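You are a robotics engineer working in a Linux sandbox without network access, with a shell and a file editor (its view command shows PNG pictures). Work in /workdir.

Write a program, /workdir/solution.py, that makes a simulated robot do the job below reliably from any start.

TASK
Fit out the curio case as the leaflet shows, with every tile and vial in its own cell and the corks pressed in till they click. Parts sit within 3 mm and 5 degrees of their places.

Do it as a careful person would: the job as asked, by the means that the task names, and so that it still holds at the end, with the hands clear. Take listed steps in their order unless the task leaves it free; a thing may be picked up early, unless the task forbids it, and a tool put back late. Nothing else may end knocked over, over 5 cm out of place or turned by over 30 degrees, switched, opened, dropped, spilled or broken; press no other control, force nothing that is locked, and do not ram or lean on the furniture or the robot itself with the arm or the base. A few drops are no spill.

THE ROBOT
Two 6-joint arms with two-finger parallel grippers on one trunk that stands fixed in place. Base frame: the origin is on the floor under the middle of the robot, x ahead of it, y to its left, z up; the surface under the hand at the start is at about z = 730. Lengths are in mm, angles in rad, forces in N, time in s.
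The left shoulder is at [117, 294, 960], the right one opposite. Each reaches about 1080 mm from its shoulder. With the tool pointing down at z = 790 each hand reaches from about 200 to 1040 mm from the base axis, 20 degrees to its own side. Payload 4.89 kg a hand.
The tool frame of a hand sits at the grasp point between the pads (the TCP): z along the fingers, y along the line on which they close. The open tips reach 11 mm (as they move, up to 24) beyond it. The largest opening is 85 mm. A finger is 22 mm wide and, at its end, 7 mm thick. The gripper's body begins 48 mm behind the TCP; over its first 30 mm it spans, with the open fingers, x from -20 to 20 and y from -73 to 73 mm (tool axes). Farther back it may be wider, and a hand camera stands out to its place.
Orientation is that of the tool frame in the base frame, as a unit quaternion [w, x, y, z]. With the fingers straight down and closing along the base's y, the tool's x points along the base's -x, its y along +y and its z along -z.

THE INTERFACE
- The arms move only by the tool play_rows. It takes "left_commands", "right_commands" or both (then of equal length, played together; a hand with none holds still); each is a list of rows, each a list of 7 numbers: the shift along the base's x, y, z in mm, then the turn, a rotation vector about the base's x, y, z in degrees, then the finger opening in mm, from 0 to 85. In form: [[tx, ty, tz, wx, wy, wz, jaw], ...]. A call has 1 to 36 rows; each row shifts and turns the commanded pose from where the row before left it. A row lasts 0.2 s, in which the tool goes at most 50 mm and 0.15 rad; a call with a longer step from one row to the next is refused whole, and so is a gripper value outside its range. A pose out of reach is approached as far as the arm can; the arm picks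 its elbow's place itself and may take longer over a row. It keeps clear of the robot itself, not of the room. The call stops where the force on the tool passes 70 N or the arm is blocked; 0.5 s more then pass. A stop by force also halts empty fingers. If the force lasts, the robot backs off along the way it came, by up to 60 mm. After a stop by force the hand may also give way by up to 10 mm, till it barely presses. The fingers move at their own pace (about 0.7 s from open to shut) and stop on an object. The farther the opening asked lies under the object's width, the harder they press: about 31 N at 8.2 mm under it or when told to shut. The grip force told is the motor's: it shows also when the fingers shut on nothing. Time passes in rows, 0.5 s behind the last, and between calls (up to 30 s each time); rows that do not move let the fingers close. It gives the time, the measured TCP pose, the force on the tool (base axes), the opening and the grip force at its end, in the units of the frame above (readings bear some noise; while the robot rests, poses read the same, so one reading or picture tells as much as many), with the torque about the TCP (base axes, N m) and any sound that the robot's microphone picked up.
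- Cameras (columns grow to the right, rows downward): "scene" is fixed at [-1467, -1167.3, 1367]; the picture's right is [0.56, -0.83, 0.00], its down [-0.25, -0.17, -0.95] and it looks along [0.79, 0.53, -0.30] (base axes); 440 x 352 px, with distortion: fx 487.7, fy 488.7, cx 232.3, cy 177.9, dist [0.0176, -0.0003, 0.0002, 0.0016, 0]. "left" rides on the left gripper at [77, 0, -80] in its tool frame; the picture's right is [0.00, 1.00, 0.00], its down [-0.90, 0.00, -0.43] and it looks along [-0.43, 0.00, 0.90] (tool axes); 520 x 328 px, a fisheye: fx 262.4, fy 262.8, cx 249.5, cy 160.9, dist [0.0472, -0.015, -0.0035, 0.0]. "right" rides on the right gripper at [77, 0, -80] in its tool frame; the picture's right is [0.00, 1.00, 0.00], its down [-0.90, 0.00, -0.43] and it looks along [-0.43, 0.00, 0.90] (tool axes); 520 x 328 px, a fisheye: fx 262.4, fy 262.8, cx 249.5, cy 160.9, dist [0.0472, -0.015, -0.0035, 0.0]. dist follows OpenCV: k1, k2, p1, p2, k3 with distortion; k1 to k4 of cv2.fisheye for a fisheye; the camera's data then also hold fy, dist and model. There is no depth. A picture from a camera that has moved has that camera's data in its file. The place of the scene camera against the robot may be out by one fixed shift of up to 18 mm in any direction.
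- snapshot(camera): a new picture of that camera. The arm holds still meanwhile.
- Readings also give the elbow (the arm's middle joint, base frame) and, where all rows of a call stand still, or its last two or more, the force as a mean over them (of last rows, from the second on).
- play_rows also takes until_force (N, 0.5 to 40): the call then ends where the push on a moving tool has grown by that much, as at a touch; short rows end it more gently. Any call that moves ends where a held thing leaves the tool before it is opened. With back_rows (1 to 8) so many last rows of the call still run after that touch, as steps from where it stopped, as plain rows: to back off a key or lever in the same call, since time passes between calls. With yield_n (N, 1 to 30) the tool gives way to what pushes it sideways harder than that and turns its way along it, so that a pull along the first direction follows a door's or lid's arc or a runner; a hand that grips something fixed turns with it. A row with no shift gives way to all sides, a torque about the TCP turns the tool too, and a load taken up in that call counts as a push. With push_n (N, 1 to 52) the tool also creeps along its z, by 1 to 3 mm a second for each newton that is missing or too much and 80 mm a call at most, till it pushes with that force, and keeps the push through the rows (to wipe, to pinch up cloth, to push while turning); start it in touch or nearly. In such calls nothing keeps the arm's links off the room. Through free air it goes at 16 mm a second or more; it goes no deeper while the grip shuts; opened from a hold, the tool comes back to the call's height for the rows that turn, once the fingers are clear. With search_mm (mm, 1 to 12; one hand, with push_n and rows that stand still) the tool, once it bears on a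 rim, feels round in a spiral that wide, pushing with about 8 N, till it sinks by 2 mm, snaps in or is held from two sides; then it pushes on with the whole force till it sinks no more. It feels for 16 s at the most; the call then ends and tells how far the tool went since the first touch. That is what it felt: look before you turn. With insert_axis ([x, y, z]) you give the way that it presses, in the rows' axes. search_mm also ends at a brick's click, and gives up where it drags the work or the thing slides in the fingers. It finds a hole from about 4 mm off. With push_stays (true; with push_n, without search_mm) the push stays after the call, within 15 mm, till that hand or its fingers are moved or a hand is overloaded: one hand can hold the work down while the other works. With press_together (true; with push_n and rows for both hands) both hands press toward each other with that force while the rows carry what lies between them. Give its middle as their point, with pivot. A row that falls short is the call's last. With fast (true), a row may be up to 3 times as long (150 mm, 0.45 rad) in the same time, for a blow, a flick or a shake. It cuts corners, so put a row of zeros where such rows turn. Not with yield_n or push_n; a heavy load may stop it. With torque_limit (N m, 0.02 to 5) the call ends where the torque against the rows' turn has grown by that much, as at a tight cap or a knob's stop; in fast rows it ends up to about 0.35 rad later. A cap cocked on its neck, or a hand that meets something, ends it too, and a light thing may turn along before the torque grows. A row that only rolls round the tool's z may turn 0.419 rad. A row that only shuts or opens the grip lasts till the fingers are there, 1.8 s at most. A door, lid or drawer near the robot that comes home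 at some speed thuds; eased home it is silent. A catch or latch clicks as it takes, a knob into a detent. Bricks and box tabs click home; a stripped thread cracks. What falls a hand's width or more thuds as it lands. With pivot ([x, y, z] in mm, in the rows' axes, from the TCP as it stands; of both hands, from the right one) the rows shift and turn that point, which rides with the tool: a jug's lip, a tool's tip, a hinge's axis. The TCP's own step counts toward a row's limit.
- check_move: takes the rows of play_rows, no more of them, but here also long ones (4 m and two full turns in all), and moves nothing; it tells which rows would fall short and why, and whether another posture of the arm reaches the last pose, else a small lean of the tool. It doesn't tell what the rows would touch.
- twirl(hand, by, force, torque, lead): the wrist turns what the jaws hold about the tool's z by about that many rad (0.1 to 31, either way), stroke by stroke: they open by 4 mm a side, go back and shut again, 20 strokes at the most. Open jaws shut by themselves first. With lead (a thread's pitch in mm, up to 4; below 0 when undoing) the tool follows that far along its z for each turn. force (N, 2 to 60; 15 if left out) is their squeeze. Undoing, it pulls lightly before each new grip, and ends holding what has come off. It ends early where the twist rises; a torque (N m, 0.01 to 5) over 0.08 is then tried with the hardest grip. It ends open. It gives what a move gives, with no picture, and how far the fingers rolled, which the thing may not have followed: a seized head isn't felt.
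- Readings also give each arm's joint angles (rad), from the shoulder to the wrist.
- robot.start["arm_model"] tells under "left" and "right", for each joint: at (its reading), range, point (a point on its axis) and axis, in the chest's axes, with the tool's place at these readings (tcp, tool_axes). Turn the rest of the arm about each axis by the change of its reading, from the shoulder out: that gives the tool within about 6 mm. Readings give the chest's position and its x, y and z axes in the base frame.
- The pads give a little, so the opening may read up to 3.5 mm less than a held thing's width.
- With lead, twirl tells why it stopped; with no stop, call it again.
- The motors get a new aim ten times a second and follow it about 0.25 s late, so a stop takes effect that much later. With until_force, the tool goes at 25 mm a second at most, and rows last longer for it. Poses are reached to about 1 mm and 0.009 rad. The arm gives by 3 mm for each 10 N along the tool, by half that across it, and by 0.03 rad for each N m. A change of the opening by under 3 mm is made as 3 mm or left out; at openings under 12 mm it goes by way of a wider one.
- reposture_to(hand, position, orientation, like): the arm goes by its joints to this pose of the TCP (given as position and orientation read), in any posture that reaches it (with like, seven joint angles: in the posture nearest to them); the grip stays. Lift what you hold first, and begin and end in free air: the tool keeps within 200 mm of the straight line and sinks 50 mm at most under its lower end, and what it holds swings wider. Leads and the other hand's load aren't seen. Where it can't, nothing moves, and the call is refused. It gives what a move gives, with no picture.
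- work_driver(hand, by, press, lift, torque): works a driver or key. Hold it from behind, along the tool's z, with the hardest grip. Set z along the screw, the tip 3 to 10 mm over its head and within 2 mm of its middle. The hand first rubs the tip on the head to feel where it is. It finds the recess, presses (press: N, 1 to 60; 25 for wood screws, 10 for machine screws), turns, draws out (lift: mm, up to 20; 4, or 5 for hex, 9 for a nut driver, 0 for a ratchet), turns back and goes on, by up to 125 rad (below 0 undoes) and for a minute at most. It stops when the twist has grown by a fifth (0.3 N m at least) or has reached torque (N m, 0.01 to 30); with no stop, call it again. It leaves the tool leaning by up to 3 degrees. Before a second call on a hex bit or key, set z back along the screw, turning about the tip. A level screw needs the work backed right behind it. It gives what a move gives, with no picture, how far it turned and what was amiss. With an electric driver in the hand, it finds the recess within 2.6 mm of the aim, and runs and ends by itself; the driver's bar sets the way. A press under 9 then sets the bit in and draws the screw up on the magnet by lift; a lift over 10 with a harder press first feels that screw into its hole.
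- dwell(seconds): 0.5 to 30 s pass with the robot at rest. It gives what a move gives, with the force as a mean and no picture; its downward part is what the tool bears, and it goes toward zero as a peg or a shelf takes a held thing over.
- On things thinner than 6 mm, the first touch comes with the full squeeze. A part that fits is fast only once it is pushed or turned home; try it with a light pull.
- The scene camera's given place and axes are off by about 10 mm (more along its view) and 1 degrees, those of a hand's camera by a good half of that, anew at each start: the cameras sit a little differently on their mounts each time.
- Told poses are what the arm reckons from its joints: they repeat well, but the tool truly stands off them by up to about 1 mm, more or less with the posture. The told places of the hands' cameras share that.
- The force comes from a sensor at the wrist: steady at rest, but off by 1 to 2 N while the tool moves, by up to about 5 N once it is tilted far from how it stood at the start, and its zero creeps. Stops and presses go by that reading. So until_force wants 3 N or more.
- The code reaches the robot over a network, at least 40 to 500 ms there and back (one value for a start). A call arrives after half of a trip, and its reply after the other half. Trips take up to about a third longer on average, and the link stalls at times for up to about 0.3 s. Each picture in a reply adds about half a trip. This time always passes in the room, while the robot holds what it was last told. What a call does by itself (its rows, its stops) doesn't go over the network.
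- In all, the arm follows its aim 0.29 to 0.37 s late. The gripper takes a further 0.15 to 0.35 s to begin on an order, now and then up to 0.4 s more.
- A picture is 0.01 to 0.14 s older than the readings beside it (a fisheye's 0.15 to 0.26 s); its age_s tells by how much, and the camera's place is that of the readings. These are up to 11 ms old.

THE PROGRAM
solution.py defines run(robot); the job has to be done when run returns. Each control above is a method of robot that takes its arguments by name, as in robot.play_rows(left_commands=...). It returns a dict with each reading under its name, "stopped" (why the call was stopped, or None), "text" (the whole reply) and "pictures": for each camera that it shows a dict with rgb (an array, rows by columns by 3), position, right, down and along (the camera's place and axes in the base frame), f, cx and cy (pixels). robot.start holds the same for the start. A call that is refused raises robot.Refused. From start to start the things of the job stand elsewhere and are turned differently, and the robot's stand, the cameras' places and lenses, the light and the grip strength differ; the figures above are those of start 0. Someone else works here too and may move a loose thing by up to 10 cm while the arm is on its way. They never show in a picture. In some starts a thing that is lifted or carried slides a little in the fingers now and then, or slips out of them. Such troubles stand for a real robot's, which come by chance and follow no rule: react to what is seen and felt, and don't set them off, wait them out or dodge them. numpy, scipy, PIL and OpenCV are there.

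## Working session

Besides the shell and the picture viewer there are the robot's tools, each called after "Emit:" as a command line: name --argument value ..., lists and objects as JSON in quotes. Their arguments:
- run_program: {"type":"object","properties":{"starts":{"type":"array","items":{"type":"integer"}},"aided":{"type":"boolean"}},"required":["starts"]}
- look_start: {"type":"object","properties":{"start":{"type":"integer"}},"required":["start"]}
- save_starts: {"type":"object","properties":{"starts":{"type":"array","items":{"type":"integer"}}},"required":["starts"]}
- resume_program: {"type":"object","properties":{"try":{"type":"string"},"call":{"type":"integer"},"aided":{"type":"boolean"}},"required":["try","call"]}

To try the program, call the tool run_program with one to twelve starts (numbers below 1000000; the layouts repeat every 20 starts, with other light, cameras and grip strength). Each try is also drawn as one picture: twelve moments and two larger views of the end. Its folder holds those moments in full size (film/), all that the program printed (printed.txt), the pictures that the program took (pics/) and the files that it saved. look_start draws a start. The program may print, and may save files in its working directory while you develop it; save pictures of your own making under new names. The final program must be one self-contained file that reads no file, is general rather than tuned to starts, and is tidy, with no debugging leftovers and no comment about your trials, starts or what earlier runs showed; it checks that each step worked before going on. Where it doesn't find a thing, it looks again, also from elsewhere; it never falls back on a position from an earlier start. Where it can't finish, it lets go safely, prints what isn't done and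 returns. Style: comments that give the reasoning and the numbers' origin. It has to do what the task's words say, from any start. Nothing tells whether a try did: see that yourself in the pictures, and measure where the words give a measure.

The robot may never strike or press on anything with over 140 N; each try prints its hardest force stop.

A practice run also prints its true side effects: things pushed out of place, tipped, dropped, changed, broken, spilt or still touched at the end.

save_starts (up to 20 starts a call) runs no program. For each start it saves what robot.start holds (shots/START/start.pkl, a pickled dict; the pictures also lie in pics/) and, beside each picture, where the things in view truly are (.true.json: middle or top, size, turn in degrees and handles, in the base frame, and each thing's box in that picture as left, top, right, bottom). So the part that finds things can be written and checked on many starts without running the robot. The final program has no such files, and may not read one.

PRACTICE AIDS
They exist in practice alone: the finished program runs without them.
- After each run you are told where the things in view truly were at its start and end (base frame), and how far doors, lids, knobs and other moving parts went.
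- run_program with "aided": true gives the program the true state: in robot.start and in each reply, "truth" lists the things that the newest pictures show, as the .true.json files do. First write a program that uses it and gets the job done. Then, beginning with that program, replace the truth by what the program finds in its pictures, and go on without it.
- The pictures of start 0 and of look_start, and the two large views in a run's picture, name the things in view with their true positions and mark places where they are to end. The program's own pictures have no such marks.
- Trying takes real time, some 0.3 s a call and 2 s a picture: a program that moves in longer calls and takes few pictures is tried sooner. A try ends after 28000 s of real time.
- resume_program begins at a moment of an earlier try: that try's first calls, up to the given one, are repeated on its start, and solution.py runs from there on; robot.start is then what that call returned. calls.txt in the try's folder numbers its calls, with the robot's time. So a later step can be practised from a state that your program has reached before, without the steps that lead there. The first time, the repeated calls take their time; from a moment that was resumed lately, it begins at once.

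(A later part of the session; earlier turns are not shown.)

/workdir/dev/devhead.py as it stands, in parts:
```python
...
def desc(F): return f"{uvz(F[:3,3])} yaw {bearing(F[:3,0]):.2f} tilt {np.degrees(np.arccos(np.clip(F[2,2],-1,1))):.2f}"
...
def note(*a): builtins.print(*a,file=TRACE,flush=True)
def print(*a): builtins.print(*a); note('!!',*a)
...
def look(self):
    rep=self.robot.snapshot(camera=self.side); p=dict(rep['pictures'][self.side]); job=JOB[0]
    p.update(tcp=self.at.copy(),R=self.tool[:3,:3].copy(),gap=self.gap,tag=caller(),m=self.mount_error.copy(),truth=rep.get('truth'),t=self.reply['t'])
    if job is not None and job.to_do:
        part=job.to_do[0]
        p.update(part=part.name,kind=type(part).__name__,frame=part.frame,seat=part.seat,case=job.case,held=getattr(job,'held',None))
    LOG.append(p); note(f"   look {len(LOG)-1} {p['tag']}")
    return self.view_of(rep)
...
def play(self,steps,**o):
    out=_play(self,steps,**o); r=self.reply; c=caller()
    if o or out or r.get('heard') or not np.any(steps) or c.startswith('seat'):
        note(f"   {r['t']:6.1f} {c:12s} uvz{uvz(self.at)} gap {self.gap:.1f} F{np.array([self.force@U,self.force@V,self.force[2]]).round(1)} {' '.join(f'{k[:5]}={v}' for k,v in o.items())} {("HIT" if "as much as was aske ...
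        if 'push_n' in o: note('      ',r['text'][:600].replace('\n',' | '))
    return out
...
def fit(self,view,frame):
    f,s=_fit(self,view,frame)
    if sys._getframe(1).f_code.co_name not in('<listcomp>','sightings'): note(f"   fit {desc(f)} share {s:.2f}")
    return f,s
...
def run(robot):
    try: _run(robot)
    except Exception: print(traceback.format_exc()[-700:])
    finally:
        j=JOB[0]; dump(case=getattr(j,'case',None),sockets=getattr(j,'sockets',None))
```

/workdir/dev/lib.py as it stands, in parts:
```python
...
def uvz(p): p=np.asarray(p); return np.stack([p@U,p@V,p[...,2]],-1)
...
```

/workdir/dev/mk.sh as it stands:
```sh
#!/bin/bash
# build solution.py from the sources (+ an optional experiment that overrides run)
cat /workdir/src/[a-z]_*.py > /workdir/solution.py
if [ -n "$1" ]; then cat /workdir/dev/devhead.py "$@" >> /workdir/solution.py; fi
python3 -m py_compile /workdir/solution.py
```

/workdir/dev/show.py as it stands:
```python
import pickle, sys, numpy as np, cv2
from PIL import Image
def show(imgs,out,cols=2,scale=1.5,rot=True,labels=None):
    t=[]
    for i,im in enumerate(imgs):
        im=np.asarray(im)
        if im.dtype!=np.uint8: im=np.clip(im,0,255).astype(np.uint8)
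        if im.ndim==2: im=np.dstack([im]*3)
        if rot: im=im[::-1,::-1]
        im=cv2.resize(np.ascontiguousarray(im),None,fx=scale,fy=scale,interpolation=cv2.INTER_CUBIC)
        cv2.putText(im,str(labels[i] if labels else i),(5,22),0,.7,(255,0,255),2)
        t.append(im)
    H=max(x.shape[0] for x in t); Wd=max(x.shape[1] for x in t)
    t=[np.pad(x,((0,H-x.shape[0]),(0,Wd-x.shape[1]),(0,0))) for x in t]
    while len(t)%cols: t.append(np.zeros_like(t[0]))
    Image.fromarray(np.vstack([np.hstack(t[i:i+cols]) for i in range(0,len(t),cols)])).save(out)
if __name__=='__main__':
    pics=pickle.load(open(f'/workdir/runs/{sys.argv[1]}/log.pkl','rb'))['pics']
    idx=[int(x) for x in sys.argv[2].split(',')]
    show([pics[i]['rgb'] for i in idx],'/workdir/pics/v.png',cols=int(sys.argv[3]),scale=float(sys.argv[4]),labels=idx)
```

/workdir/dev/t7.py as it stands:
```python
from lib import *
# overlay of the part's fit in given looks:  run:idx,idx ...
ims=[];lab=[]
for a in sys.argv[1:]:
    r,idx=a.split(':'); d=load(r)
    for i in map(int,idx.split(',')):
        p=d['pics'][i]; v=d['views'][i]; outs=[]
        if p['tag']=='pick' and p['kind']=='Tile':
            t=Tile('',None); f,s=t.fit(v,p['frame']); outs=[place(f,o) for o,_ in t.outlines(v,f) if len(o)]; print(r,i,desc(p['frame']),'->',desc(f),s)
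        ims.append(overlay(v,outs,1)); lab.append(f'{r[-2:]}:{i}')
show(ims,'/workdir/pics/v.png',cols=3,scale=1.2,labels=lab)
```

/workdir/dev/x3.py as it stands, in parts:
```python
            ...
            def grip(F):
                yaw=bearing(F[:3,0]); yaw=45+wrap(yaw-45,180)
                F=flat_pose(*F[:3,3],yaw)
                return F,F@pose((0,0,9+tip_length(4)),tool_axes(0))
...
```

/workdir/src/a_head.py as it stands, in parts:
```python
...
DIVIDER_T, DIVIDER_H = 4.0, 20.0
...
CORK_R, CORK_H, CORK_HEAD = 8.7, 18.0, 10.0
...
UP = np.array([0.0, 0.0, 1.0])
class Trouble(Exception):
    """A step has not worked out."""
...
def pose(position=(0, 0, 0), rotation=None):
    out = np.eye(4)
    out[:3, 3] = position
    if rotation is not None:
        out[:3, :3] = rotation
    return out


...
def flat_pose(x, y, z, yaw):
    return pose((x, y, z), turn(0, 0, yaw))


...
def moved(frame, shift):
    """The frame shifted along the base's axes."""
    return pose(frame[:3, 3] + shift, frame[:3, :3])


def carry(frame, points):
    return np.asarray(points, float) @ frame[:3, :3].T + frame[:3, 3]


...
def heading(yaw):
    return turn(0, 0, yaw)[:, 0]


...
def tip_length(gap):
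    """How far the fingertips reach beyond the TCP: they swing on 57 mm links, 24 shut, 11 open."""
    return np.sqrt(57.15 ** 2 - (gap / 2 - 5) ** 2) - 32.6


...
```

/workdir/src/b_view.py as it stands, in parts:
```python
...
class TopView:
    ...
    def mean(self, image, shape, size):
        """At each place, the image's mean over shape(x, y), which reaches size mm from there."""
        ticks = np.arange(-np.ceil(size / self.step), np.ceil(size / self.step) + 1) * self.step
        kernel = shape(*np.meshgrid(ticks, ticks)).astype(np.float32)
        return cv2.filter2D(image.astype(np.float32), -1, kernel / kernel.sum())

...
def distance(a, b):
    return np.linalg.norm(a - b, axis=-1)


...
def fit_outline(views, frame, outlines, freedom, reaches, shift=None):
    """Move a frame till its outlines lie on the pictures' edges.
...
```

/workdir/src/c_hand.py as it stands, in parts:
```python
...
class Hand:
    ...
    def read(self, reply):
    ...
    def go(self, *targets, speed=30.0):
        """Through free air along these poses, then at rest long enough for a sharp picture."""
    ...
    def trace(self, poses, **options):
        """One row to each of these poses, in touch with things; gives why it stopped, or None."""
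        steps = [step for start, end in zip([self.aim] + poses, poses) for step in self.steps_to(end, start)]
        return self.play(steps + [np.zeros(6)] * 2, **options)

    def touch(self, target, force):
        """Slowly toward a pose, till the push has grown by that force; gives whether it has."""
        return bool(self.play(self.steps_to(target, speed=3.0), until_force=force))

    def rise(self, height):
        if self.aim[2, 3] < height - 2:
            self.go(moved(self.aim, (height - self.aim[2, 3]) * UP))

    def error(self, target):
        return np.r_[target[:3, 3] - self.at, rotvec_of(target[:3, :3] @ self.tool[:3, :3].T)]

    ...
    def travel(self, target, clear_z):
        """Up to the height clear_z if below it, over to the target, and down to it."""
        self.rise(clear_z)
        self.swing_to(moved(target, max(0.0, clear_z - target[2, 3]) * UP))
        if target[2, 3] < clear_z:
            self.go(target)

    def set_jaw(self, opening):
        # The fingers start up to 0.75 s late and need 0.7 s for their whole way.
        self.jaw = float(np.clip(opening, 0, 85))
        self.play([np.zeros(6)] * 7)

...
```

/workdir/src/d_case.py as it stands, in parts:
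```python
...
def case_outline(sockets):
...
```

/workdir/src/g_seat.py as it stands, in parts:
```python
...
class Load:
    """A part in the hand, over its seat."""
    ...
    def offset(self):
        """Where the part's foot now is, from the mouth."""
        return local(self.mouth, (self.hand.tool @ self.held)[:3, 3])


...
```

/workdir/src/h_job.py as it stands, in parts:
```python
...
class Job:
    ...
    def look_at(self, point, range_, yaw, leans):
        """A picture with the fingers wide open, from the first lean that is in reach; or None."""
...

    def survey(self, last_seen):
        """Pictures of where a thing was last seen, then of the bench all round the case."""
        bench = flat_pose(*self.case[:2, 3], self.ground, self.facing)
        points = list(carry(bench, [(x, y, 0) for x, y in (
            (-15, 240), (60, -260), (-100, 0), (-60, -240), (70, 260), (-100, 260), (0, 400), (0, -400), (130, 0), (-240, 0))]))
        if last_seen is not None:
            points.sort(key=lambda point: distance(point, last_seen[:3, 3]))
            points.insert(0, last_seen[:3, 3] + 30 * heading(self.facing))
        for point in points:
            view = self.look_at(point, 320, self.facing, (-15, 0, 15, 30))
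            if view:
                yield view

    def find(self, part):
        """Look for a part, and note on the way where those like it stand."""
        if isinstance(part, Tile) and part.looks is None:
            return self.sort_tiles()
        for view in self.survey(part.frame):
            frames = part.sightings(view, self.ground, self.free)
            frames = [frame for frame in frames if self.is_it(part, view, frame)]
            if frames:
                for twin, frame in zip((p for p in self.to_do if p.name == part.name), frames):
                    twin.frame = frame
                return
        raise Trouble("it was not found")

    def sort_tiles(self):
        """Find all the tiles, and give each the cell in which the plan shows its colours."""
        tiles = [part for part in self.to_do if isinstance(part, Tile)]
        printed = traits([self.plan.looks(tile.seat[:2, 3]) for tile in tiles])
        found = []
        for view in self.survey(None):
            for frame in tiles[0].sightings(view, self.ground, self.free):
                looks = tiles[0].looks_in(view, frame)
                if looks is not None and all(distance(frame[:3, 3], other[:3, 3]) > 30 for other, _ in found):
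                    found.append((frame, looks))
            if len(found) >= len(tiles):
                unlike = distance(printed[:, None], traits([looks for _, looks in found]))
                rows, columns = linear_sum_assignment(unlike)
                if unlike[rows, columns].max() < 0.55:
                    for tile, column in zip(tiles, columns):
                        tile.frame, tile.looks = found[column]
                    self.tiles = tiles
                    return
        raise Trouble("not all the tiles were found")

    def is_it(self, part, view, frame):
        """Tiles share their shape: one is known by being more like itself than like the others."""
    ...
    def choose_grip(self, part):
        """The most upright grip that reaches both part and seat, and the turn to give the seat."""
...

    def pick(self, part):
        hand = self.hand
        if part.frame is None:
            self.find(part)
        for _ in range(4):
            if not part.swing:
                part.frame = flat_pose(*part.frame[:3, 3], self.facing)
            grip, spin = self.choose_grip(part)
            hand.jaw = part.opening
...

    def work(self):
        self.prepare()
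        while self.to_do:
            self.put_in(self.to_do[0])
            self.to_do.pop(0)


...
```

View /workdir/pics/v.png

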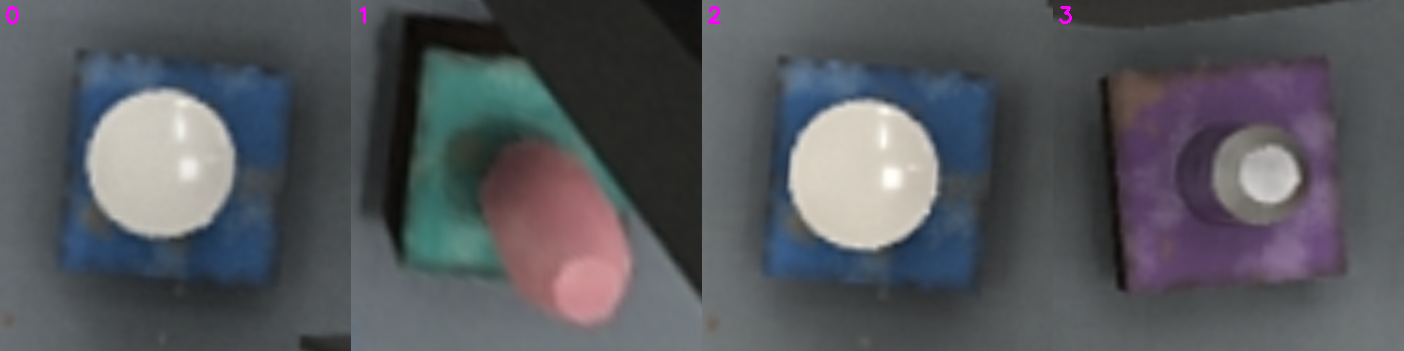

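```bash
cd /workdir; python3 - <<'EOF'
def sub(f,a,b):
    s=open(f).read(); assert a in s,(f,a); open(f,'w').write(s.replace(a,b))
f='src/h_job.py'
s=open(f).read()
a=s.index('    def survey(self'); b=s.index('    def find(self')
s=s[:a]+'''    def survey(self, hints):
        """Pictures of the bench all round the case, first of the places nearest to the hints."""
        bench = flat_pose(*self.case[:2, 3], self.ground, self.facing)
        points = [point + 40 * heading(self.facing) for point in hints]
        points += list(carry(bench, [(x, y, 0) for x, y in (
            (50, -260), (30, 260), (-90, 0), (-70, -260), (-70, 260), (0, -400), (0, 400), (130, 0), (-240, 0))]))
        while points:
            if hints:
                points.sort(key=lambda point: distance(point, np.mean(hints, axis=0)))
            view = self.look_at(points.pop(0), 320, self.facing, (-15, 0, 15, 30))
            if view:
                yield view

'''+s[b:]
s=s.replace('self.survey(part.frame)','self.survey([] if part.frame is None else [part.frame[:3, 3]])')
s=s.replace('''        found = []
        for view in self.survey(None):''','''        found, places = [], []
        for view in self.survey(places):''')
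s=s.replace('''                if looks is not None and all(distance(frame[:3, 3], other[:3, 3]) > 30 for other, _ in found):
                    found.append((frame, looks))
''','''                if looks is not None and all(distance(frame[:3, 3], other) > 30 for other in places):
                    found.append((frame, looks))
                    places.append(frame[:3, 3])
''')
a=s.index('    def pick(self'); b=s.index('    def work(self')
s=s[:a]+'''    def sight(self, part):
        """From where the hand is, make sure of the part and its place; gives whether it is there."""
        view = self.hand.look()
        frame, share = part.fit(view, part.frame)
        if share < 0.8 * part.least_share or not self.is_it(part, view, frame):
            return False
        part.frame = frame
        return True

    def pick(self, part):
        hand = self.hand
        if part.frame is None:
            self.find(part)
        for _ in range(4):
            if not part.swing:
                part.frame = flat_pose(*part.frame[:3, 3], self.facing)
            grip, self.spin = self.choose_grip(part)
            hand.jaw = part.opening
            hand.travel(part.frame @ grip @ pose(-75 * UP), self.clear_z)
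            if self.sight(part):
                break
            self.find(part)
        else:
            raise Trouble("it could not be made out from close by")
        hand.go(part.frame @ grip @ pose(-38 * UP))
        note("low", desc(part.fit(hand.look(), part.frame)[0]))
        if hand.touch(part.frame @ grip, 5):
            raise Trouble("the fingers met something")
        hand.set_jaw(0)
        if not self.holds(part):
            raise Trouble("the fingers did not shut on it")
        # The jaws bring the part into their middle, and a flat one into line with them.
        self.held = np.linalg.inv(hand.tool) @ part.frame
        self.held[1, 3] = 0.0
        if isinstance(part, Divider):
            self.held[:3, :3] = grip[:3, :3].T
        hand.look()

    def holds(self, part):
        return self.hand.jaw == 0 and part.widths[0] < self.hand.gap < part.widths[1]

    def carry_to(self, frame):
        """Carry the held part to that frame, its foot 10 mm above the tallest thing there is."""
        target = frame @ np.linalg.inv(self.held)
        self.hand.travel(target, self.case[2, 3] + 53 + target[2, 3] - frame[2, 3])

    def insert(self, part):
        hand = self.hand
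        seat = part.seat @ flat_pose(0, 0, 0, self.spin)
        self.carry_to(self.case @ seat @ pose((part.depth + 12) * UP))
        for _ in range(3):
            # Measured anew from here, the case is free of this posture's share of the arm's error.
            case, share = fit_outline([hand.look()], self.case, lambda *_: [(case_outline(self.sockets), None)],
                                      (1, 1, 0, 0, 0, 0.3), (2, 1.2))
            note("case", desc(case), round(share, 2))
            load = Load(hand, part, self.held, case @ seat)
            try:
                return {Divider: seat_divider, Tile: seat_tile, Vial: seat_vial, Cork: seat_cork}[type(part)](load)
            except Trouble as trouble:
                if not isinstance(part, Divider) or not self.holds(part):
                    raise
                print(f"{part.name}: {trouble}")
                hand.go(moved(hand.aim, (12 - load.offset()[2]) * UP), speed=4)
        raise Trouble("it would not go in")

    def release(self):
        self.hand.set_jaw(self.hand.gap + 8)
        self.hand.go(self.hand.aim @ pose(-25 * UP))

    def press(self, part):
        hand = self.hand
        hand.set_jaw(0)
        top = carry(self.case @ part.seat, (DIVIDER_H if isinstance(part, Divider) else CORK_H) * UP)
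        target = pose(top + tip_length(0) * UP, hand.aim[:3, :3])
        hand.go(moved(target, 12 * UP))
        hand.touch(moved(target, -12 * UP), 8 if isinstance(part, Divider) else 4)
        note("press", round(hand.at[2] - target[2, 3], 1))
        if isinstance(part, Cork):
            hand.play([np.zeros(6)] * 10, push_n=30)

    def let_go(self, part):
        """After trouble: set the part down where it came from, if it is still held."""
        hand = self.hand
        hand.play([np.zeros(6)] * 2)
        hand.look()
        if self.holds(part):
            hand.go(moved(hand.aim, 25 * UP), speed=4)
            self.carry_to(moved(part.frame, 20 * UP))
            hand.touch(moved(hand.aim, -35 * UP), 4)
            self.release()
        hand.rise(self.clear_z)

    def put_in(self, part):
        for _ in range(4):
            try:
                self.pick(part)
                self.insert(part)
                self.release()
                if isinstance(part, (Divider, Cork)):
                    self.press(part)
                self.hand.rise(self.clear_z)
                self.hand.look()
                return
            except Trouble as trouble:
                print(f"{part.name}: {trouble}")
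                self.let_go(part)
        raise Trouble("gave up")

'''+s[b:]
open(f,'w').write(s)
sub('dev/devhead.py',"traceback.format_exc()[-700:]","traceback.format_exc()[-300:]")
EOF
dev/mk.sh dev/x0.py
```

```text
(no output)
```

Emit:
run_program --starts '[1,2,5,6]' --aided true

```text
start 1: the program ran to its end; ended at 959 s after 445 calls; force stops 0; side effects: cur cork is still touched; picture: runs/019_start1/film.png
truly, at the start (base frame, mm): short divider middle [554.0, -521.0, 751.0], turned -135.0 degrees; short divider middle [580.0, -547.0, 751.0], turned -135.0 degrees; short divider middle [606.0, -573.0, 751.0], turned -135.0 degrees; long divider middle [632.0, -599.0, 751.0], turned -135.0 degrees; long divider middle [659.0, -626.0, 751.0], turned -135.0 degrees; cream reel tile middle [940.0, -56.0, 762.0], turned -128.0 degrees; red die tile middle [948.0, -290.0, 758.0], turned -133.0 degrees; black cog tile middle [884.0, -113.0, 758.0], turned -138.0 degrees; blue knob tile middle [1001.0, -116.0, 762.0], turned -130.0 degrees; yellow marble tile middle [827.0, -169.0, 762.0], turned -135.0 degrees; purple thimble tile middle [944.0, -173.0, 760.0], turned -140.0 degrees; green acorn tile middle [1061.0, -176.0, 764.0], turned -132.0 degrees; orange compass tile middle [888.0, -229.0, 757.0], turned -137.0 degrees; teal bead tile middle [1004.0, -233.0, 761.0], turned -129.0 degrees; red pigment vial middle [523.0, -452.0, 767.0], turned -135.0 degrees; blue pigment vial middle [481.0, -495.0, 767.0], turned -135.0 degrees
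truly, at the end (base frame, mm): short divider middle [771.0, -367.0, 755.0], turned 135.0 degrees; short divider middle [806.0, -332.0, 755.0], turned 135.0 degrees; short divider middle [735.0, -402.0, 755.0], turned 135.0 degrees; long divider middle [753.0, -350.0, 755.0], turned -135.0 degrees; long divider middle [788.0, -385.0, 755.0], turned -135.0 degrees; cream reel tile middle [788.0, -420.0, 766.0], turned -135.0 degrees; red die tile middle [753.0, -455.0, 762.0], turned -135.0 degrees; black cog tile middle [824.0, -314.0, 762.0], turned -135.0 degrees; blue knob tile middle [789.0, -349.0, 766.0], turned -135.0 degrees; yellow marble tile middle [753.0, -385.0, 766.0], turned -134.0 degrees; purple thimble tile middle [789.0, -279.0, 764.0], turned -136.0 degrees; green acorn tile middle [753.0, -314.0, 768.0], turned -135.0 degrees; orange compass tile middle [718.0, -349.0, 761.0], turned -135.0 degrees; teal bead tile middle [683.0, -385.0, 765.0], turned -137.0 degrees; red pigment vial middle [860.0, -349.0, 771.0], turned -135.0 degrees; blue pigment vial middle [823.0, -384.0, 771.0], turned -135.0 degrees
a long divider: it did not go into its slots
the cork for row 1, column 1: the arm did not get to its goal (it fell short)
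the cork for row 1, column 1: the arm did not get to its goal (it fell short)
287, in let_go
    hand.go(moved(hand.aim, 25 * UP), speed=4)
    ~~~~~~~^^^^^^^^^^^^^^^^^^^^^^^^^^^^^^^^^^^
  File "solution.py", line 501, in go
    raise Trouble(f"the arm did not get to its goal ({stopped or 'it fell short'})")
<run_path>.Trouble: the arm did not get to its goal (it fell short)

start 2: the program ran to its end; ended at 577 s after 278 calls; force stops 0; side effects: none; picture: runs/019_start2/film.png
truly, at the start (base frame, mm): short divider middle [554.0, -521.0, 751.0], turned -135.0 degrees; short divider middle [580.0, -547.0, 751.0], turned -135.0 degrees; short divider middle [606.0, -573.0, 751.0], turned -135.0 degrees; long divider middle [632.0, -599.0, 751.0], turned -135.0 degrees; long divider middle [659.0, -626.0, 751.0], turned -135.0 degrees; cream reel tile middle [940.0, -56.0, 762.0], turned -128.0 degrees; red die tile middle [948.0, -290.0, 758.0], turned -133.0 degrees; black cog tile middle [884.0, -113.0, 758.0], turned -138.0 degrees; blue knob tile middle [1001.0, -116.0, 762.0], turned -130.0 degrees; yellow marble tile middle [827.0, -169.0, 762.0], turned -135.0 degrees; purple thimble tile middle [944.0, -173.0, 760.0], turned -140.0 degrees; green acorn tile middle [1061.0, -176.0, 764.0], turned -132.0 degrees; orange compass tile middle [888.0, -229.0, 757.0], turned -137.0 degrees; teal bead tile middle [1004.0, -233.0, 761.0], turned -129.0 degrees; red pigment vial middle [523.0, -452.0, 767.0], turned -135.0 degrees; blue pigment vial middle [481.0, -495.0, 767.0], turned -135.0 degrees
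truly, at the end (base frame, mm): short divider middle [736.0, -402.0, 755.0], turned 135.0 degrees; short divider middle [619.0, -531.0, 747.0], turned -146.0 degrees; short divider middle [771.0, -367.0, 755.0], turned 135.0 degrees; long divider middle [789.0, -384.0, 755.0], turned -135.0 degrees; long divider middle [753.0, -349.0, 755.0], turned -135.0 degrees; cream reel tile middle [940.0, -56.0, 762.0], turned -128.0 degrees; red die tile middle [948.0, -290.0, 758.0], turned -133.0 degrees; black cog tile middle [884.0, -113.0, 758.0], turned -138.0 degrees; blue knob tile middle [1001.0, -116.0, 762.0], turned -130.0 degrees; yellow marble tile middle [827.0, -169.0, 762.0], turned -135.0 degrees; purple thimble tile middle [944.0, -173.0, 760.0], turned -140.0 degrees; green acorn tile middle [1061.0, -176.0, 764.0], turned -132.0 degrees; orange compass tile middle [887.0, -229.0, 757.0], turned -137.0 degrees; teal bead tile middle [1004.0, -233.0, 761.0], turned -129.0 degrees; red pigment vial middle [523.0, -452.0, 767.0], turned -135.0 degrees; blue pigment vial middle [481.0, -495.0, 767.0], turned -135.0 degrees
a short divider: the arm did not get to its goal (stopped in row 6 (right hand): the held thing left the tool; the commanded pose is now the measured one)
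a short divider: it did not meet the rim
a short divider: it did not meet the rim
a short divider: it did not meet the rim
a short divider: it would not go in
a short divider: it was not found
a short divider: the fingers did not shut on it
a short divider: the fingers did not shut on it
a short divider: the fingers did not shut on it
 self.put_in(self.to_do[0])
    ~~~~~~~~~~~^^^^^^^^^^^^^^^
  File "solution.py", line 1359, in put_in
    note('==',part.name); return _put(self,part)
                                 ~~~~^^^^^^^^^^^
  File "solution.py", line 1307, in put_in
    raise Trouble("gave up")
<run_path>.Trouble: gave up

start 5: the program ran to its end; ended at 571 s after 258 calls; force stops 0; side effects: none; picture: runs/019_start5/film.png
truly, at the start (base frame, mm): short divider middle [554.0, -521.0, 751.0], turned -135.0 degrees; short divider middle [580.0, -547.0, 751.0], turned -135.0 degrees; short divider middle [606.0, -573.0, 751.0], turned -135.0 degrees; long divider middle [632.0, -599.0, 751.0], turned -135.0 degrees; long divider middle [659.0, -626.0, 751.0], turned -135.0 degrees; cream reel tile middle [940.0, -56.0, 762.0], turned -128.0 degrees; red die tile middle [948.0, -290.0, 758.0], turned -133.0 degrees; black cog tile middle [884.0, -113.0, 758.0], turned -138.0 degrees; blue knob tile middle [1001.0, -116.0, 762.0], turned -130.0 degrees; yellow marble tile middle [827.0, -169.0, 762.0], turned -135.0 degrees; purple thimble tile middle [944.0, -173.0, 760.0], turned -140.0 degrees; green acorn tile middle [1061.0, -176.0, 764.0], turned -132.0 degrees; orange compass tile middle [888.0, -229.0, 757.0], turned -137.0 degrees; teal bead tile middle [1004.0, -233.0, 761.0], turned -129.0 degrees; red pigment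 vial middle [523.0, -452.0, 767.0], turned -135.0 degrees; blue pigment vial middle [481.0, -495.0, 767.0], turned -135.0 degrees
truly, at the end (base frame, mm): short divider middle [771.0, -367.0, 755.0], turned 135.0 degrees; short divider middle [806.0, -331.0, 755.0], turned 135.0 degrees; short divider middle [735.0, -402.0, 755.0], turned 135.0 degrees; long divider middle [788.0, -384.0, 755.0], turned -135.0 degrees; long divider middle [753.0, -349.0, 755.0], turned -135.0 degrees; cream reel tile middle [940.0, -56.0, 762.0], turned -128.0 degrees; red die tile middle [837.0, -391.0, 782.0], turned -128.0 degrees; black cog tile middle [884.0, -113.0, 758.0], turned -138.0 degrees; blue knob tile middle [1001.0, -116.0, 762.0], turned -130.0 degrees; yellow marble tile middle [827.0, -169.0, 762.0], turned -135.0 degrees; purple thimble tile middle [944.0, -173.0, 760.0], turned -140.0 degrees; green acorn tile middle [1061.0, -176.0, 764.0], turned -132.0 degrees; orange compass tile middle [887.0, -229.0, 757.0], turned -137.0 degrees; teal bead tile middle [1004.0, -233.0, 761.0], turned -129.0 degrees; red pigment vial middle [523.0, -452.0, 767.0], turned -135.0 degrees; blue pigment vial middle [481.0, -495.0, 767.0], turned -135.0 degrees
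the tile for row 1, column 4: the arm did not get to its goal (stopped in row 8 (right hand): the held thing left the tool; the commanded pose is now the measured one)
the tile for row 1, column 4: it was not found
the tile for row 1, column 4: it was not found
the tile for row 1, column 4: it was not found
 self.put_in(self.to_do[0])
    ~~~~~~~~~~~^^^^^^^^^^^^^^^
  File "solution.py", line 1359, in put_in
    note('==',part.name); return _put(self,part)
                                 ~~~~^^^^^^^^^^^
  File "solution.py", line 1307, in put_in
    raise Trouble("gave up")
<run_path>.Trouble: gave up

start 6: the program ran to its end; ended at 843 s after 495 calls; force stops 0; side effects: cur cork is still touched; picture: runs/019_start6/film.png
truly, at the start (base frame, mm): short divider middle [554.0, -521.0, 751.0], turned -135.0 degrees; short divider middle [580.0, -547.0, 751.0], turned -135.0 degrees; short divider middle [606.0, -573.0, 751.0], turned -135.0 degrees; long divider middle [632.0, -599.0, 751.0], turned -135.0 degrees; long divider middle [659.0, -626.0, 751.0], turned -135.0 degrees; cream reel tile middle [940.0, -56.0, 762.0], turned -128.0 degrees; red die tile middle [948.0, -290.0, 758.0], turned -133.0 degrees; black cog tile middle [884.0, -113.0, 758.0], turned -138.0 degrees; blue knob tile middle [1001.0, -116.0, 762.0], turned -130.0 degrees; yellow marble tile middle [827.0, -169.0, 762.0], turned -135.0 degrees; purple thimble tile middle [944.0, -173.0, 760.0], turned -140.0 degrees; green acorn tile middle [1061.0, -176.0, 764.0], turned -132.0 degrees; orange compass tile middle [888.0, -229.0, 757.0], turned -137.0 degrees; teal bead tile middle [1004.0, -233.0, 761.0], turned -129.0 degrees; red pigment vial middle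 [523.0, -452.0, 767.0], turned -135.0 degrees; blue pigment vial middle [481.0, -495.0, 767.0], turned -135.0 degrees
truly, at the end (base frame, mm): short divider middle [735.0, -403.0, 755.0], turned 135.0 degrees; short divider middle [771.0, -367.0, 755.0], turned 135.0 degrees; short divider middle [806.0, -332.0, 755.0], turned 135.0 degrees; long divider middle [753.0, -350.0, 755.0], turned -135.0 degrees; long divider middle [788.0, -385.0, 755.0], turned -135.0 degrees; cream reel tile middle [789.0, -421.0, 766.0], turned -135.0 degrees; red die tile middle [753.0, -456.0, 762.0], turned -135.0 degrees; black cog tile middle [824.0, -314.0, 762.0], turned -135.0 degrees; blue knob tile middle [789.0, -350.0, 766.0], turned -135.0 degrees; yellow marble tile middle [753.0, -385.0, 766.0], turned -135.0 degrees; purple thimble tile middle [789.0, -279.0, 764.0], turned -135.0 degrees; green acorn tile middle [753.0, -314.0, 768.0], turned -135.0 degrees; orange compass tile middle [717.0, -350.0, 761.0], turned -135.0 degrees; teal bead tile middle [682.0, -386.0, 765.0], turned -136.0 degrees; red pigment vial middle [859.0, -350.0, 771.0], turned -124.0 degrees; blue pigment vial middle [823.0, -385.0, 771.0], turned -135.0 degrees
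the tile for row 3, column 4: it did not go into its cell
the vial for row 1, column 1: the arm did not get to its goal (stopped in row 4 (right hand): the held thing left the tool; the commanded pose is now the measured one)
the cork for row 2, column 4: the arm did not get to its goal (it fell short)
the cork for row 2, column 4: the arm did not get to its goal (it fell short)
287, in let_go
    hand.go(moved(hand.aim, 25 * UP), speed=4)
    ~~~~~~~^^^^^^^^^^^^^^^^^^^^^^^^^^^^^^^^^^^
  File "solution.py", line 501, in go
    raise Trouble(f"the arm did not get to its goal ({stopped or 'it fell short'})")
<run_path>.Trouble: the arm did not get to its goal (it fell short)
```

```bash
cd /workdir; cat > dev/ev.sh <<'EOF'
#!/bin/bash
# ev.sh run pattern before after
sed -e 's/  */ /g' -e '/^!! Traceback/,$d' /workdir/runs/$1/trace.txt | grep -m${5:-1} -B${3:-6} -A${4:-4} -- "$2" | cut -c1-150
EOF
chmod +x dev/ev.sh; dev/ev.sh 019_start2 'left the tool' 5 22; echo; dev/ev.sh 019_start5 'left the tool' 4 5; echo; dev/ev.sh 019_start6 'left the tool' 4 18; echo;  dev/ev.sh 019_start1 'fell short' 12 5; echo; dev/ev.sh 019_start6 'fell short' 9 3; echo; dev/ev.sh 019_start1 'its slots' 8 10
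```

```text
 fit [ 23.78 796.54 740.12] yaw -135.08 tilt 0.00 share 0.66
low [ 23.78 796.54 740.12] yaw -135.08 tilt 0.00
 233.7 pick uvz[ 23.26 796.27 773.7 ] gap 16.4 F[-0. -0.3 -0.4] until=5 
 236.6 pick uvz[ 23.26 796.27 773.7 ] gap 3.9 F[ 0.1 -0.1 -0.3] 
 look 31 pick
 241.0 carry_to uvz[109.39 798.96 850.8 ] gap 0.0 F[-0.2 -0.2 -0.2] stopped in row 6 (right hand): the held thing left the tool; the commanded pose is
!! a short divider: the arm did not get to its goal (stopped in row 6 (right hand): the held thing left the tool; the commanded pose is now the measur
 242.3 let_go uvz[109.53 798.96 850.8 ] gap 0.0 F[-0.4 -0. -0.1] 
 look 32 let_go
 look 33 sight
 fit [ 31.63 796.18 740.12] yaw -134.77 tilt 0.00 share 0.26
 look 34 survey
 look 35 sight
 fit [ 65.95 800.07 740.12] yaw -154.41 tilt 0.00 share 0.77
 look 36 pick
 fit [ 66.09 800.33 740.12] yaw -154.49 tilt 0.00 share 0.81
low [ 66.09 800.33 740.12] yaw -154.49 tilt 0.00
 267.3 pick uvz[ 65.83 799.67 773.9 ] gap 15.6 F[0.1 0.1 0. ] until=5 
 270.1 pick uvz[ 65.9 799.74 773.9 ] gap 3.9 F[-0.1 -0.1 -0. ] 
 look 37 pick
 look 38 insert
case [285.33 804.02 764.12] yaw -134.98 tilt 0.00 0.95
 279.9 seat_divider uvz[228.47 803.63 806.1 ] gap 3.9 F[ 0.2 -0.4 -0.3] 
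 282.2 seat_divider uvz[228.82 804.26 791.4 ] gap 3.9 F[-0.8 -0.4 6.7] until=10 
!! a short divider: it did not meet the rim
 look 39 insert
case [285.51 803.75 764.12] yaw -134.98 tilt 0.00 0.92
 286.6 seat_divider uvz[228.4 803.41 805.8 ] gap 3.9 F[ 0.1 -0. -0.8] 

low [464.88 876.01 740.06] yaw 47.25 tilt 0.00
 423.8 pick uvz[464.22 875.75 787.4 ] gap 44.5 F[0. 0.7 0.3] until=5 
 426.8 pick uvz[464.22 875.75 787.6 ] gap 19.8 F[-0.1 0.7 0.5] 
 look 45 pick
 431.9 carry_to uvz[256.54 859.7 865. ] gap 0.0 F[ 0. 0.7 -0.1] stopped in row 8 (right hand): the held thing left the tool; the commanded pose is now
!! the tile for row 1, column 4: the arm did not get to its goal (stopped in row 8 (right hand): the held thing left the tool; the commanded pose is n
 433.3 let_go uvz[256.82 859.7 865. ] gap 0.0 F[ 0.5 0.7 -0.2] 
 look 46 let_go
 look 47 sight
 fit [465.83 880.13 740.06] yaw 36.81 tilt 0.00 share 0.00

low [ 51.02 688.76 738.61] yaw -45.26 tilt 0.00
 696.1 pick uvz[ 51.05 689. 786.8 ] gap 40.0 F[ 1.1 -0.4 0.8] until=5 
 698.8 pick uvz[ 51.05 689. 786.7 ] gap 24.0 F[ 0.8 -0.2 0.8] 
 look 98 pick
 701.7 carry_to uvz[129.12 731.43 864.3 ] gap 0.0 F[ 0.4 -0.1 0.2] stopped in row 4 (right hand): the held thing left the tool; the commanded pose is 
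!! the vial for row 1, column 1: the arm did not get to its goal (stopped in row 4 (right hand): the held thing left the tool; the commanded pose is n
 702.8 let_go uvz[129.26 731.01 864.3 ] gap 0.0 F[ 0.2 -0.1 0.4] 
 look 99 let_go
 look 100 sight
 fit [ 51.02 688.09 738.61] yaw -45.26 tilt 0.00 share 0.00
 look 101 survey
 look 102 sight
 fit [ 70.74 700.26 738.61] yaw -45.26 tilt 0.00 share 0.80
 look 103 pick
 fit [ 70.94 700.46 738.61] yaw -45.26 tilt 0.00 share 0.81
low [ 70.94 700.46 738.61] yaw -45.26 tilt 0.00
 722.6 pick uvz[ 70.64 700.67 787.4 ] gap 40.3 F[0.4 0.1 0.7] until=5 
 725.1 pick uvz[ 70.64 700.53 787.4 ] gap 23.7 F[ 0.4 -0.2 0.7] 
 look 104 pick
 look 105 insert
case [284.94 803.52 762.61] yaw -135.29 tilt 0.00 0.85
 733.0 seat_vial uvz[359.14 853.83 809.2 ] gap 23.7 F[ 0.9 -0.2 0.4] 
 735.2 seat_vial uvz[359.78 854.18 791.1 ] gap 23.7 F[ 0.9 -0.4 1.4] until=4 HIT 

 886.9 pick uvz[230.87 677.9 774.2 ] gap 16.9 F[-1. -0.2 -0.5] 
 look 106 pick
 look 107 insert
case [286.15 803.78 764.34] yaw -135.22 tilt 0.00 0.85
 896.2 seat_cork uvz[361.12 853.83 833.5 ] gap 16.9 F[-1.2 -0.3 -0.6] 
 898.2 seat_cork uvz[360.91 854.18 823.5 ] gap 16.9 F[-1.4 -0.8 0.4] until=4 HIT 
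 901.0 release uvz[360.91 854.18 823.5 ] gap 25.5 F[-1.3 -0.7 -0.7] 
 905.7 press uvz[360.91 853.9 848.1 ] gap 0.0 F[-0.9 -0.2 -1.2] 
 909.3 press uvz[360.62 855.03 833.2 ] gap 0.0 F[-1.3 -0.3 0.5] until=4 HIT 
press 2.5
 912.4 press uvz[361.26 856.52 830.9 ] gap 0.0 F[-2.4 -1.1 23.6] push_=30 snap
 t: 912.4 | left_position: [438.6, 419.6, 1080.4] | left_orientation: [0.001, -0.001, 1.0, 0.0] | left_ft_force: [-0.3, 0.3, -0.3] | left_mean force: 
!! the cork for row 1, column 1: the arm did not get to its goal (it fell short)
 915.6 let_go uvz[360.55 854.54 852.2 ] gap 0.0 F[-1.6 -0.3 -1.3] 
 look 108 let_go
 look 109 sight
 fit [222.8 673.17 740.34] yaw -45.20 tilt 0.00 share 0.00
 look 110 survey

case [284.75 804.11 762.61] yaw -135.27 tilt 0.00 0.88
 793.4 seat_cork uvz[209.66 803.77 833. ] gap 16.8 F[ 0.6 -0.1 0.8] 
 795.3 seat_cork uvz[209.59 803.98 821.6 ] gap 16.8 F[0.6 0.1 2.4] until=4 HIT 
 797.8 release uvz[209.52 804.05 821.6 ] gap 25.6 F[ 0.6 -0.3 1.2] 
 801.7 press uvz[209.73 804.26 847. ] gap 0.0 F[ 0.5 -0.2 -0.1] 
 804.5 press uvz[210.22 804.05 832.1 ] gap 0.0 F[0.4 0.1 2. ] until=4 HIT 
press 3.2
 807.2 press uvz[210.58 804.83 830. ] gap 0.0 F[ 0. -0.9 25.1] push_=30 snap
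 t: 807.2 | left_position: [439.2, 420.9, 1080.3] | left_orientation: [0.001, 0.0, 1.0, -0.001] | left_ft_force: [-0.5, 0.2, 0.7] | left_mean force: [
!! the cork for row 2, column 4: the arm did not get to its goal (it fell short)
 809.7 let_go uvz[209.66 803.49 853.7 ] gap 0.0 F[ 0.6 -0.3 0.3] 
 look 118 let_go
 look 119 sight

case [285.15 805.26 764.34] yaw -135.23 tilt 0.00 0.97
 147.8 seat_divider uvz[284.96 787.58 805.8 ] gap 3.9 F[ 0.3 -0.1 0.3] 
 149.9 seat_divider uvz[284.96 787.86 797.6 ] gap 3.9 F[ 0.2 -0.8 1.9] until=10 HIT 
 151.8 seat_divider uvz[284.54 779.66 804.9 ] gap 3.9 F[-0. 0.2 -0.3] 
 157.2 seat_divider uvz[283.76 780.29 799.9 ] gap 3.9 F[ 0. -0.1 -0.4] until=25 
 158.7 seat_divider uvz[281.78 779.44 800. ] gap 3.9 F[ 1.9 0.8 -0.7] until=4 HIT 
 165.4 seat_divider uvz[284.19 780.43 794.1 ] gap 3.9 F[-1.3 -1. 2.9] until=25 
 172.0 seat_divider uvz[284.4 780.79 787.8 ] gap 3.9 F[ 1.4 -0.9 9.2] until=25 
!! a long divider: it did not go into its slots
 look 20 insert
case [285.45 805.03 764.34] yaw -135.14 tilt 0.00 0.98
 176.8 seat_divider uvz[284.75 785.81 805.4 ] gap 4.4 F[-0.8 -4.9 -0.3] 
 179.0 seat_divider uvz[286.31 785.81 794.2 ] gap 4.4 F[ 0.1 -4. 1.2] until=10 HIT 
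 181.0 seat_divider uvz[284.19 781.57 802. ] gap 4.4 F[-0.4 -2.3 -0.9] 
 186.4 seat_divider uvz[284.12 781.21 796.3 ] gap 4.4 F[ 0.1 -2.6 0.8] until=25 
 188.0 seat_divider uvz[281.99 780.79 796.8 ] gap 3.9 F[ 1.3 -0.6 0.1] until=4 HIT 
 194.6 seat_divider uvz[284.04 780.01 789.3 ] gap 3.9 F[ 3.1 -1.2 0.8] until=25 
 201.2 seat_divider uvz[284.19 780.58 780.9 ] gap 3.9 F[ 2.4 -0. 2.3] until=25 
 204.0 release uvz[284.47 780.72 779.9 ] gap 12.0 F[ 0.3 -0.5 1.1] 
```

```bash
cd /workdir/dev; python3 t7.py 019_start2:32,34,36,38,39 019_start5:46,48 019_start6:99,101; python3 - <<'EOF'
from lib import *
for r,idx,name in (('019_start2',(31,32,34,37,38,39,45),'short'),('019_start5',(45,46,48),'die'),('019_start6',(98,99,101),'red pig')):
    d=load(r)
    for i in idx:
        print(r,i,[(uvz(t['centre']).round().tolist(),t['yaw'],t['tilt']) for t in d['pics'][i]['truth'] if name in t['name'] and (name!='short' or uvz(t['centre'])[1]<815 and abs(uvz(t['centre'])[0]-285)>3)])
EOF
```

```text
019_start2 31 [([23.0, 760.0, 751.0], -135.0, 0), ([23.0, 797.0, 751.0], -135.0, 0)]
019_start2 32 [([23.0, 760.0, 751.0], -135.0, 0), ([66.0, 800.0, 757.0], -154.0, 5)]
019_start2 34 [([23.0, 760.0, 751.0], -135.0, 0), ([66.0, 800.0, 757.0], -154.0, 5)]
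019_start2 37 [([23.0, 760.0, 751.0], -135.0, 0), ([66.0, 800.0, 757.0], -155.0, 5)]
019_start2 38 [([23.0, 760.0, 751.0], -135.0, 0), ([236.0, 805.0, 793.0], 135.0, 5)]
019_start2 39 [([23.0, 760.0, 751.0], -135.0, 0), ([228.0, 805.0, 789.0], 135.0, 0)]
019_start2 45 [([23.0, 760.0, 751.0], -135.0, 0), ([62.0, 812.0, 748.0], -150.0, 78)]
019_start5 45 [([465.0, 875.0, 758.0], -133.0, 0)]
019_start5 46 [([315.0, 868.0, 782.0], -128.0, 0)]
019_start5 48 [([315.0, 868.0, 782.0], -128.0, 0)]
019_start6 98 [([50.0, 689.0, 767.0], -135.0, 0)]
019_start6 99 [([71.0, 701.0, 767.0], -124.0, 0)]
019_start6 101 [([71.0, 701.0, 767.0], -124.0, 0)]
```

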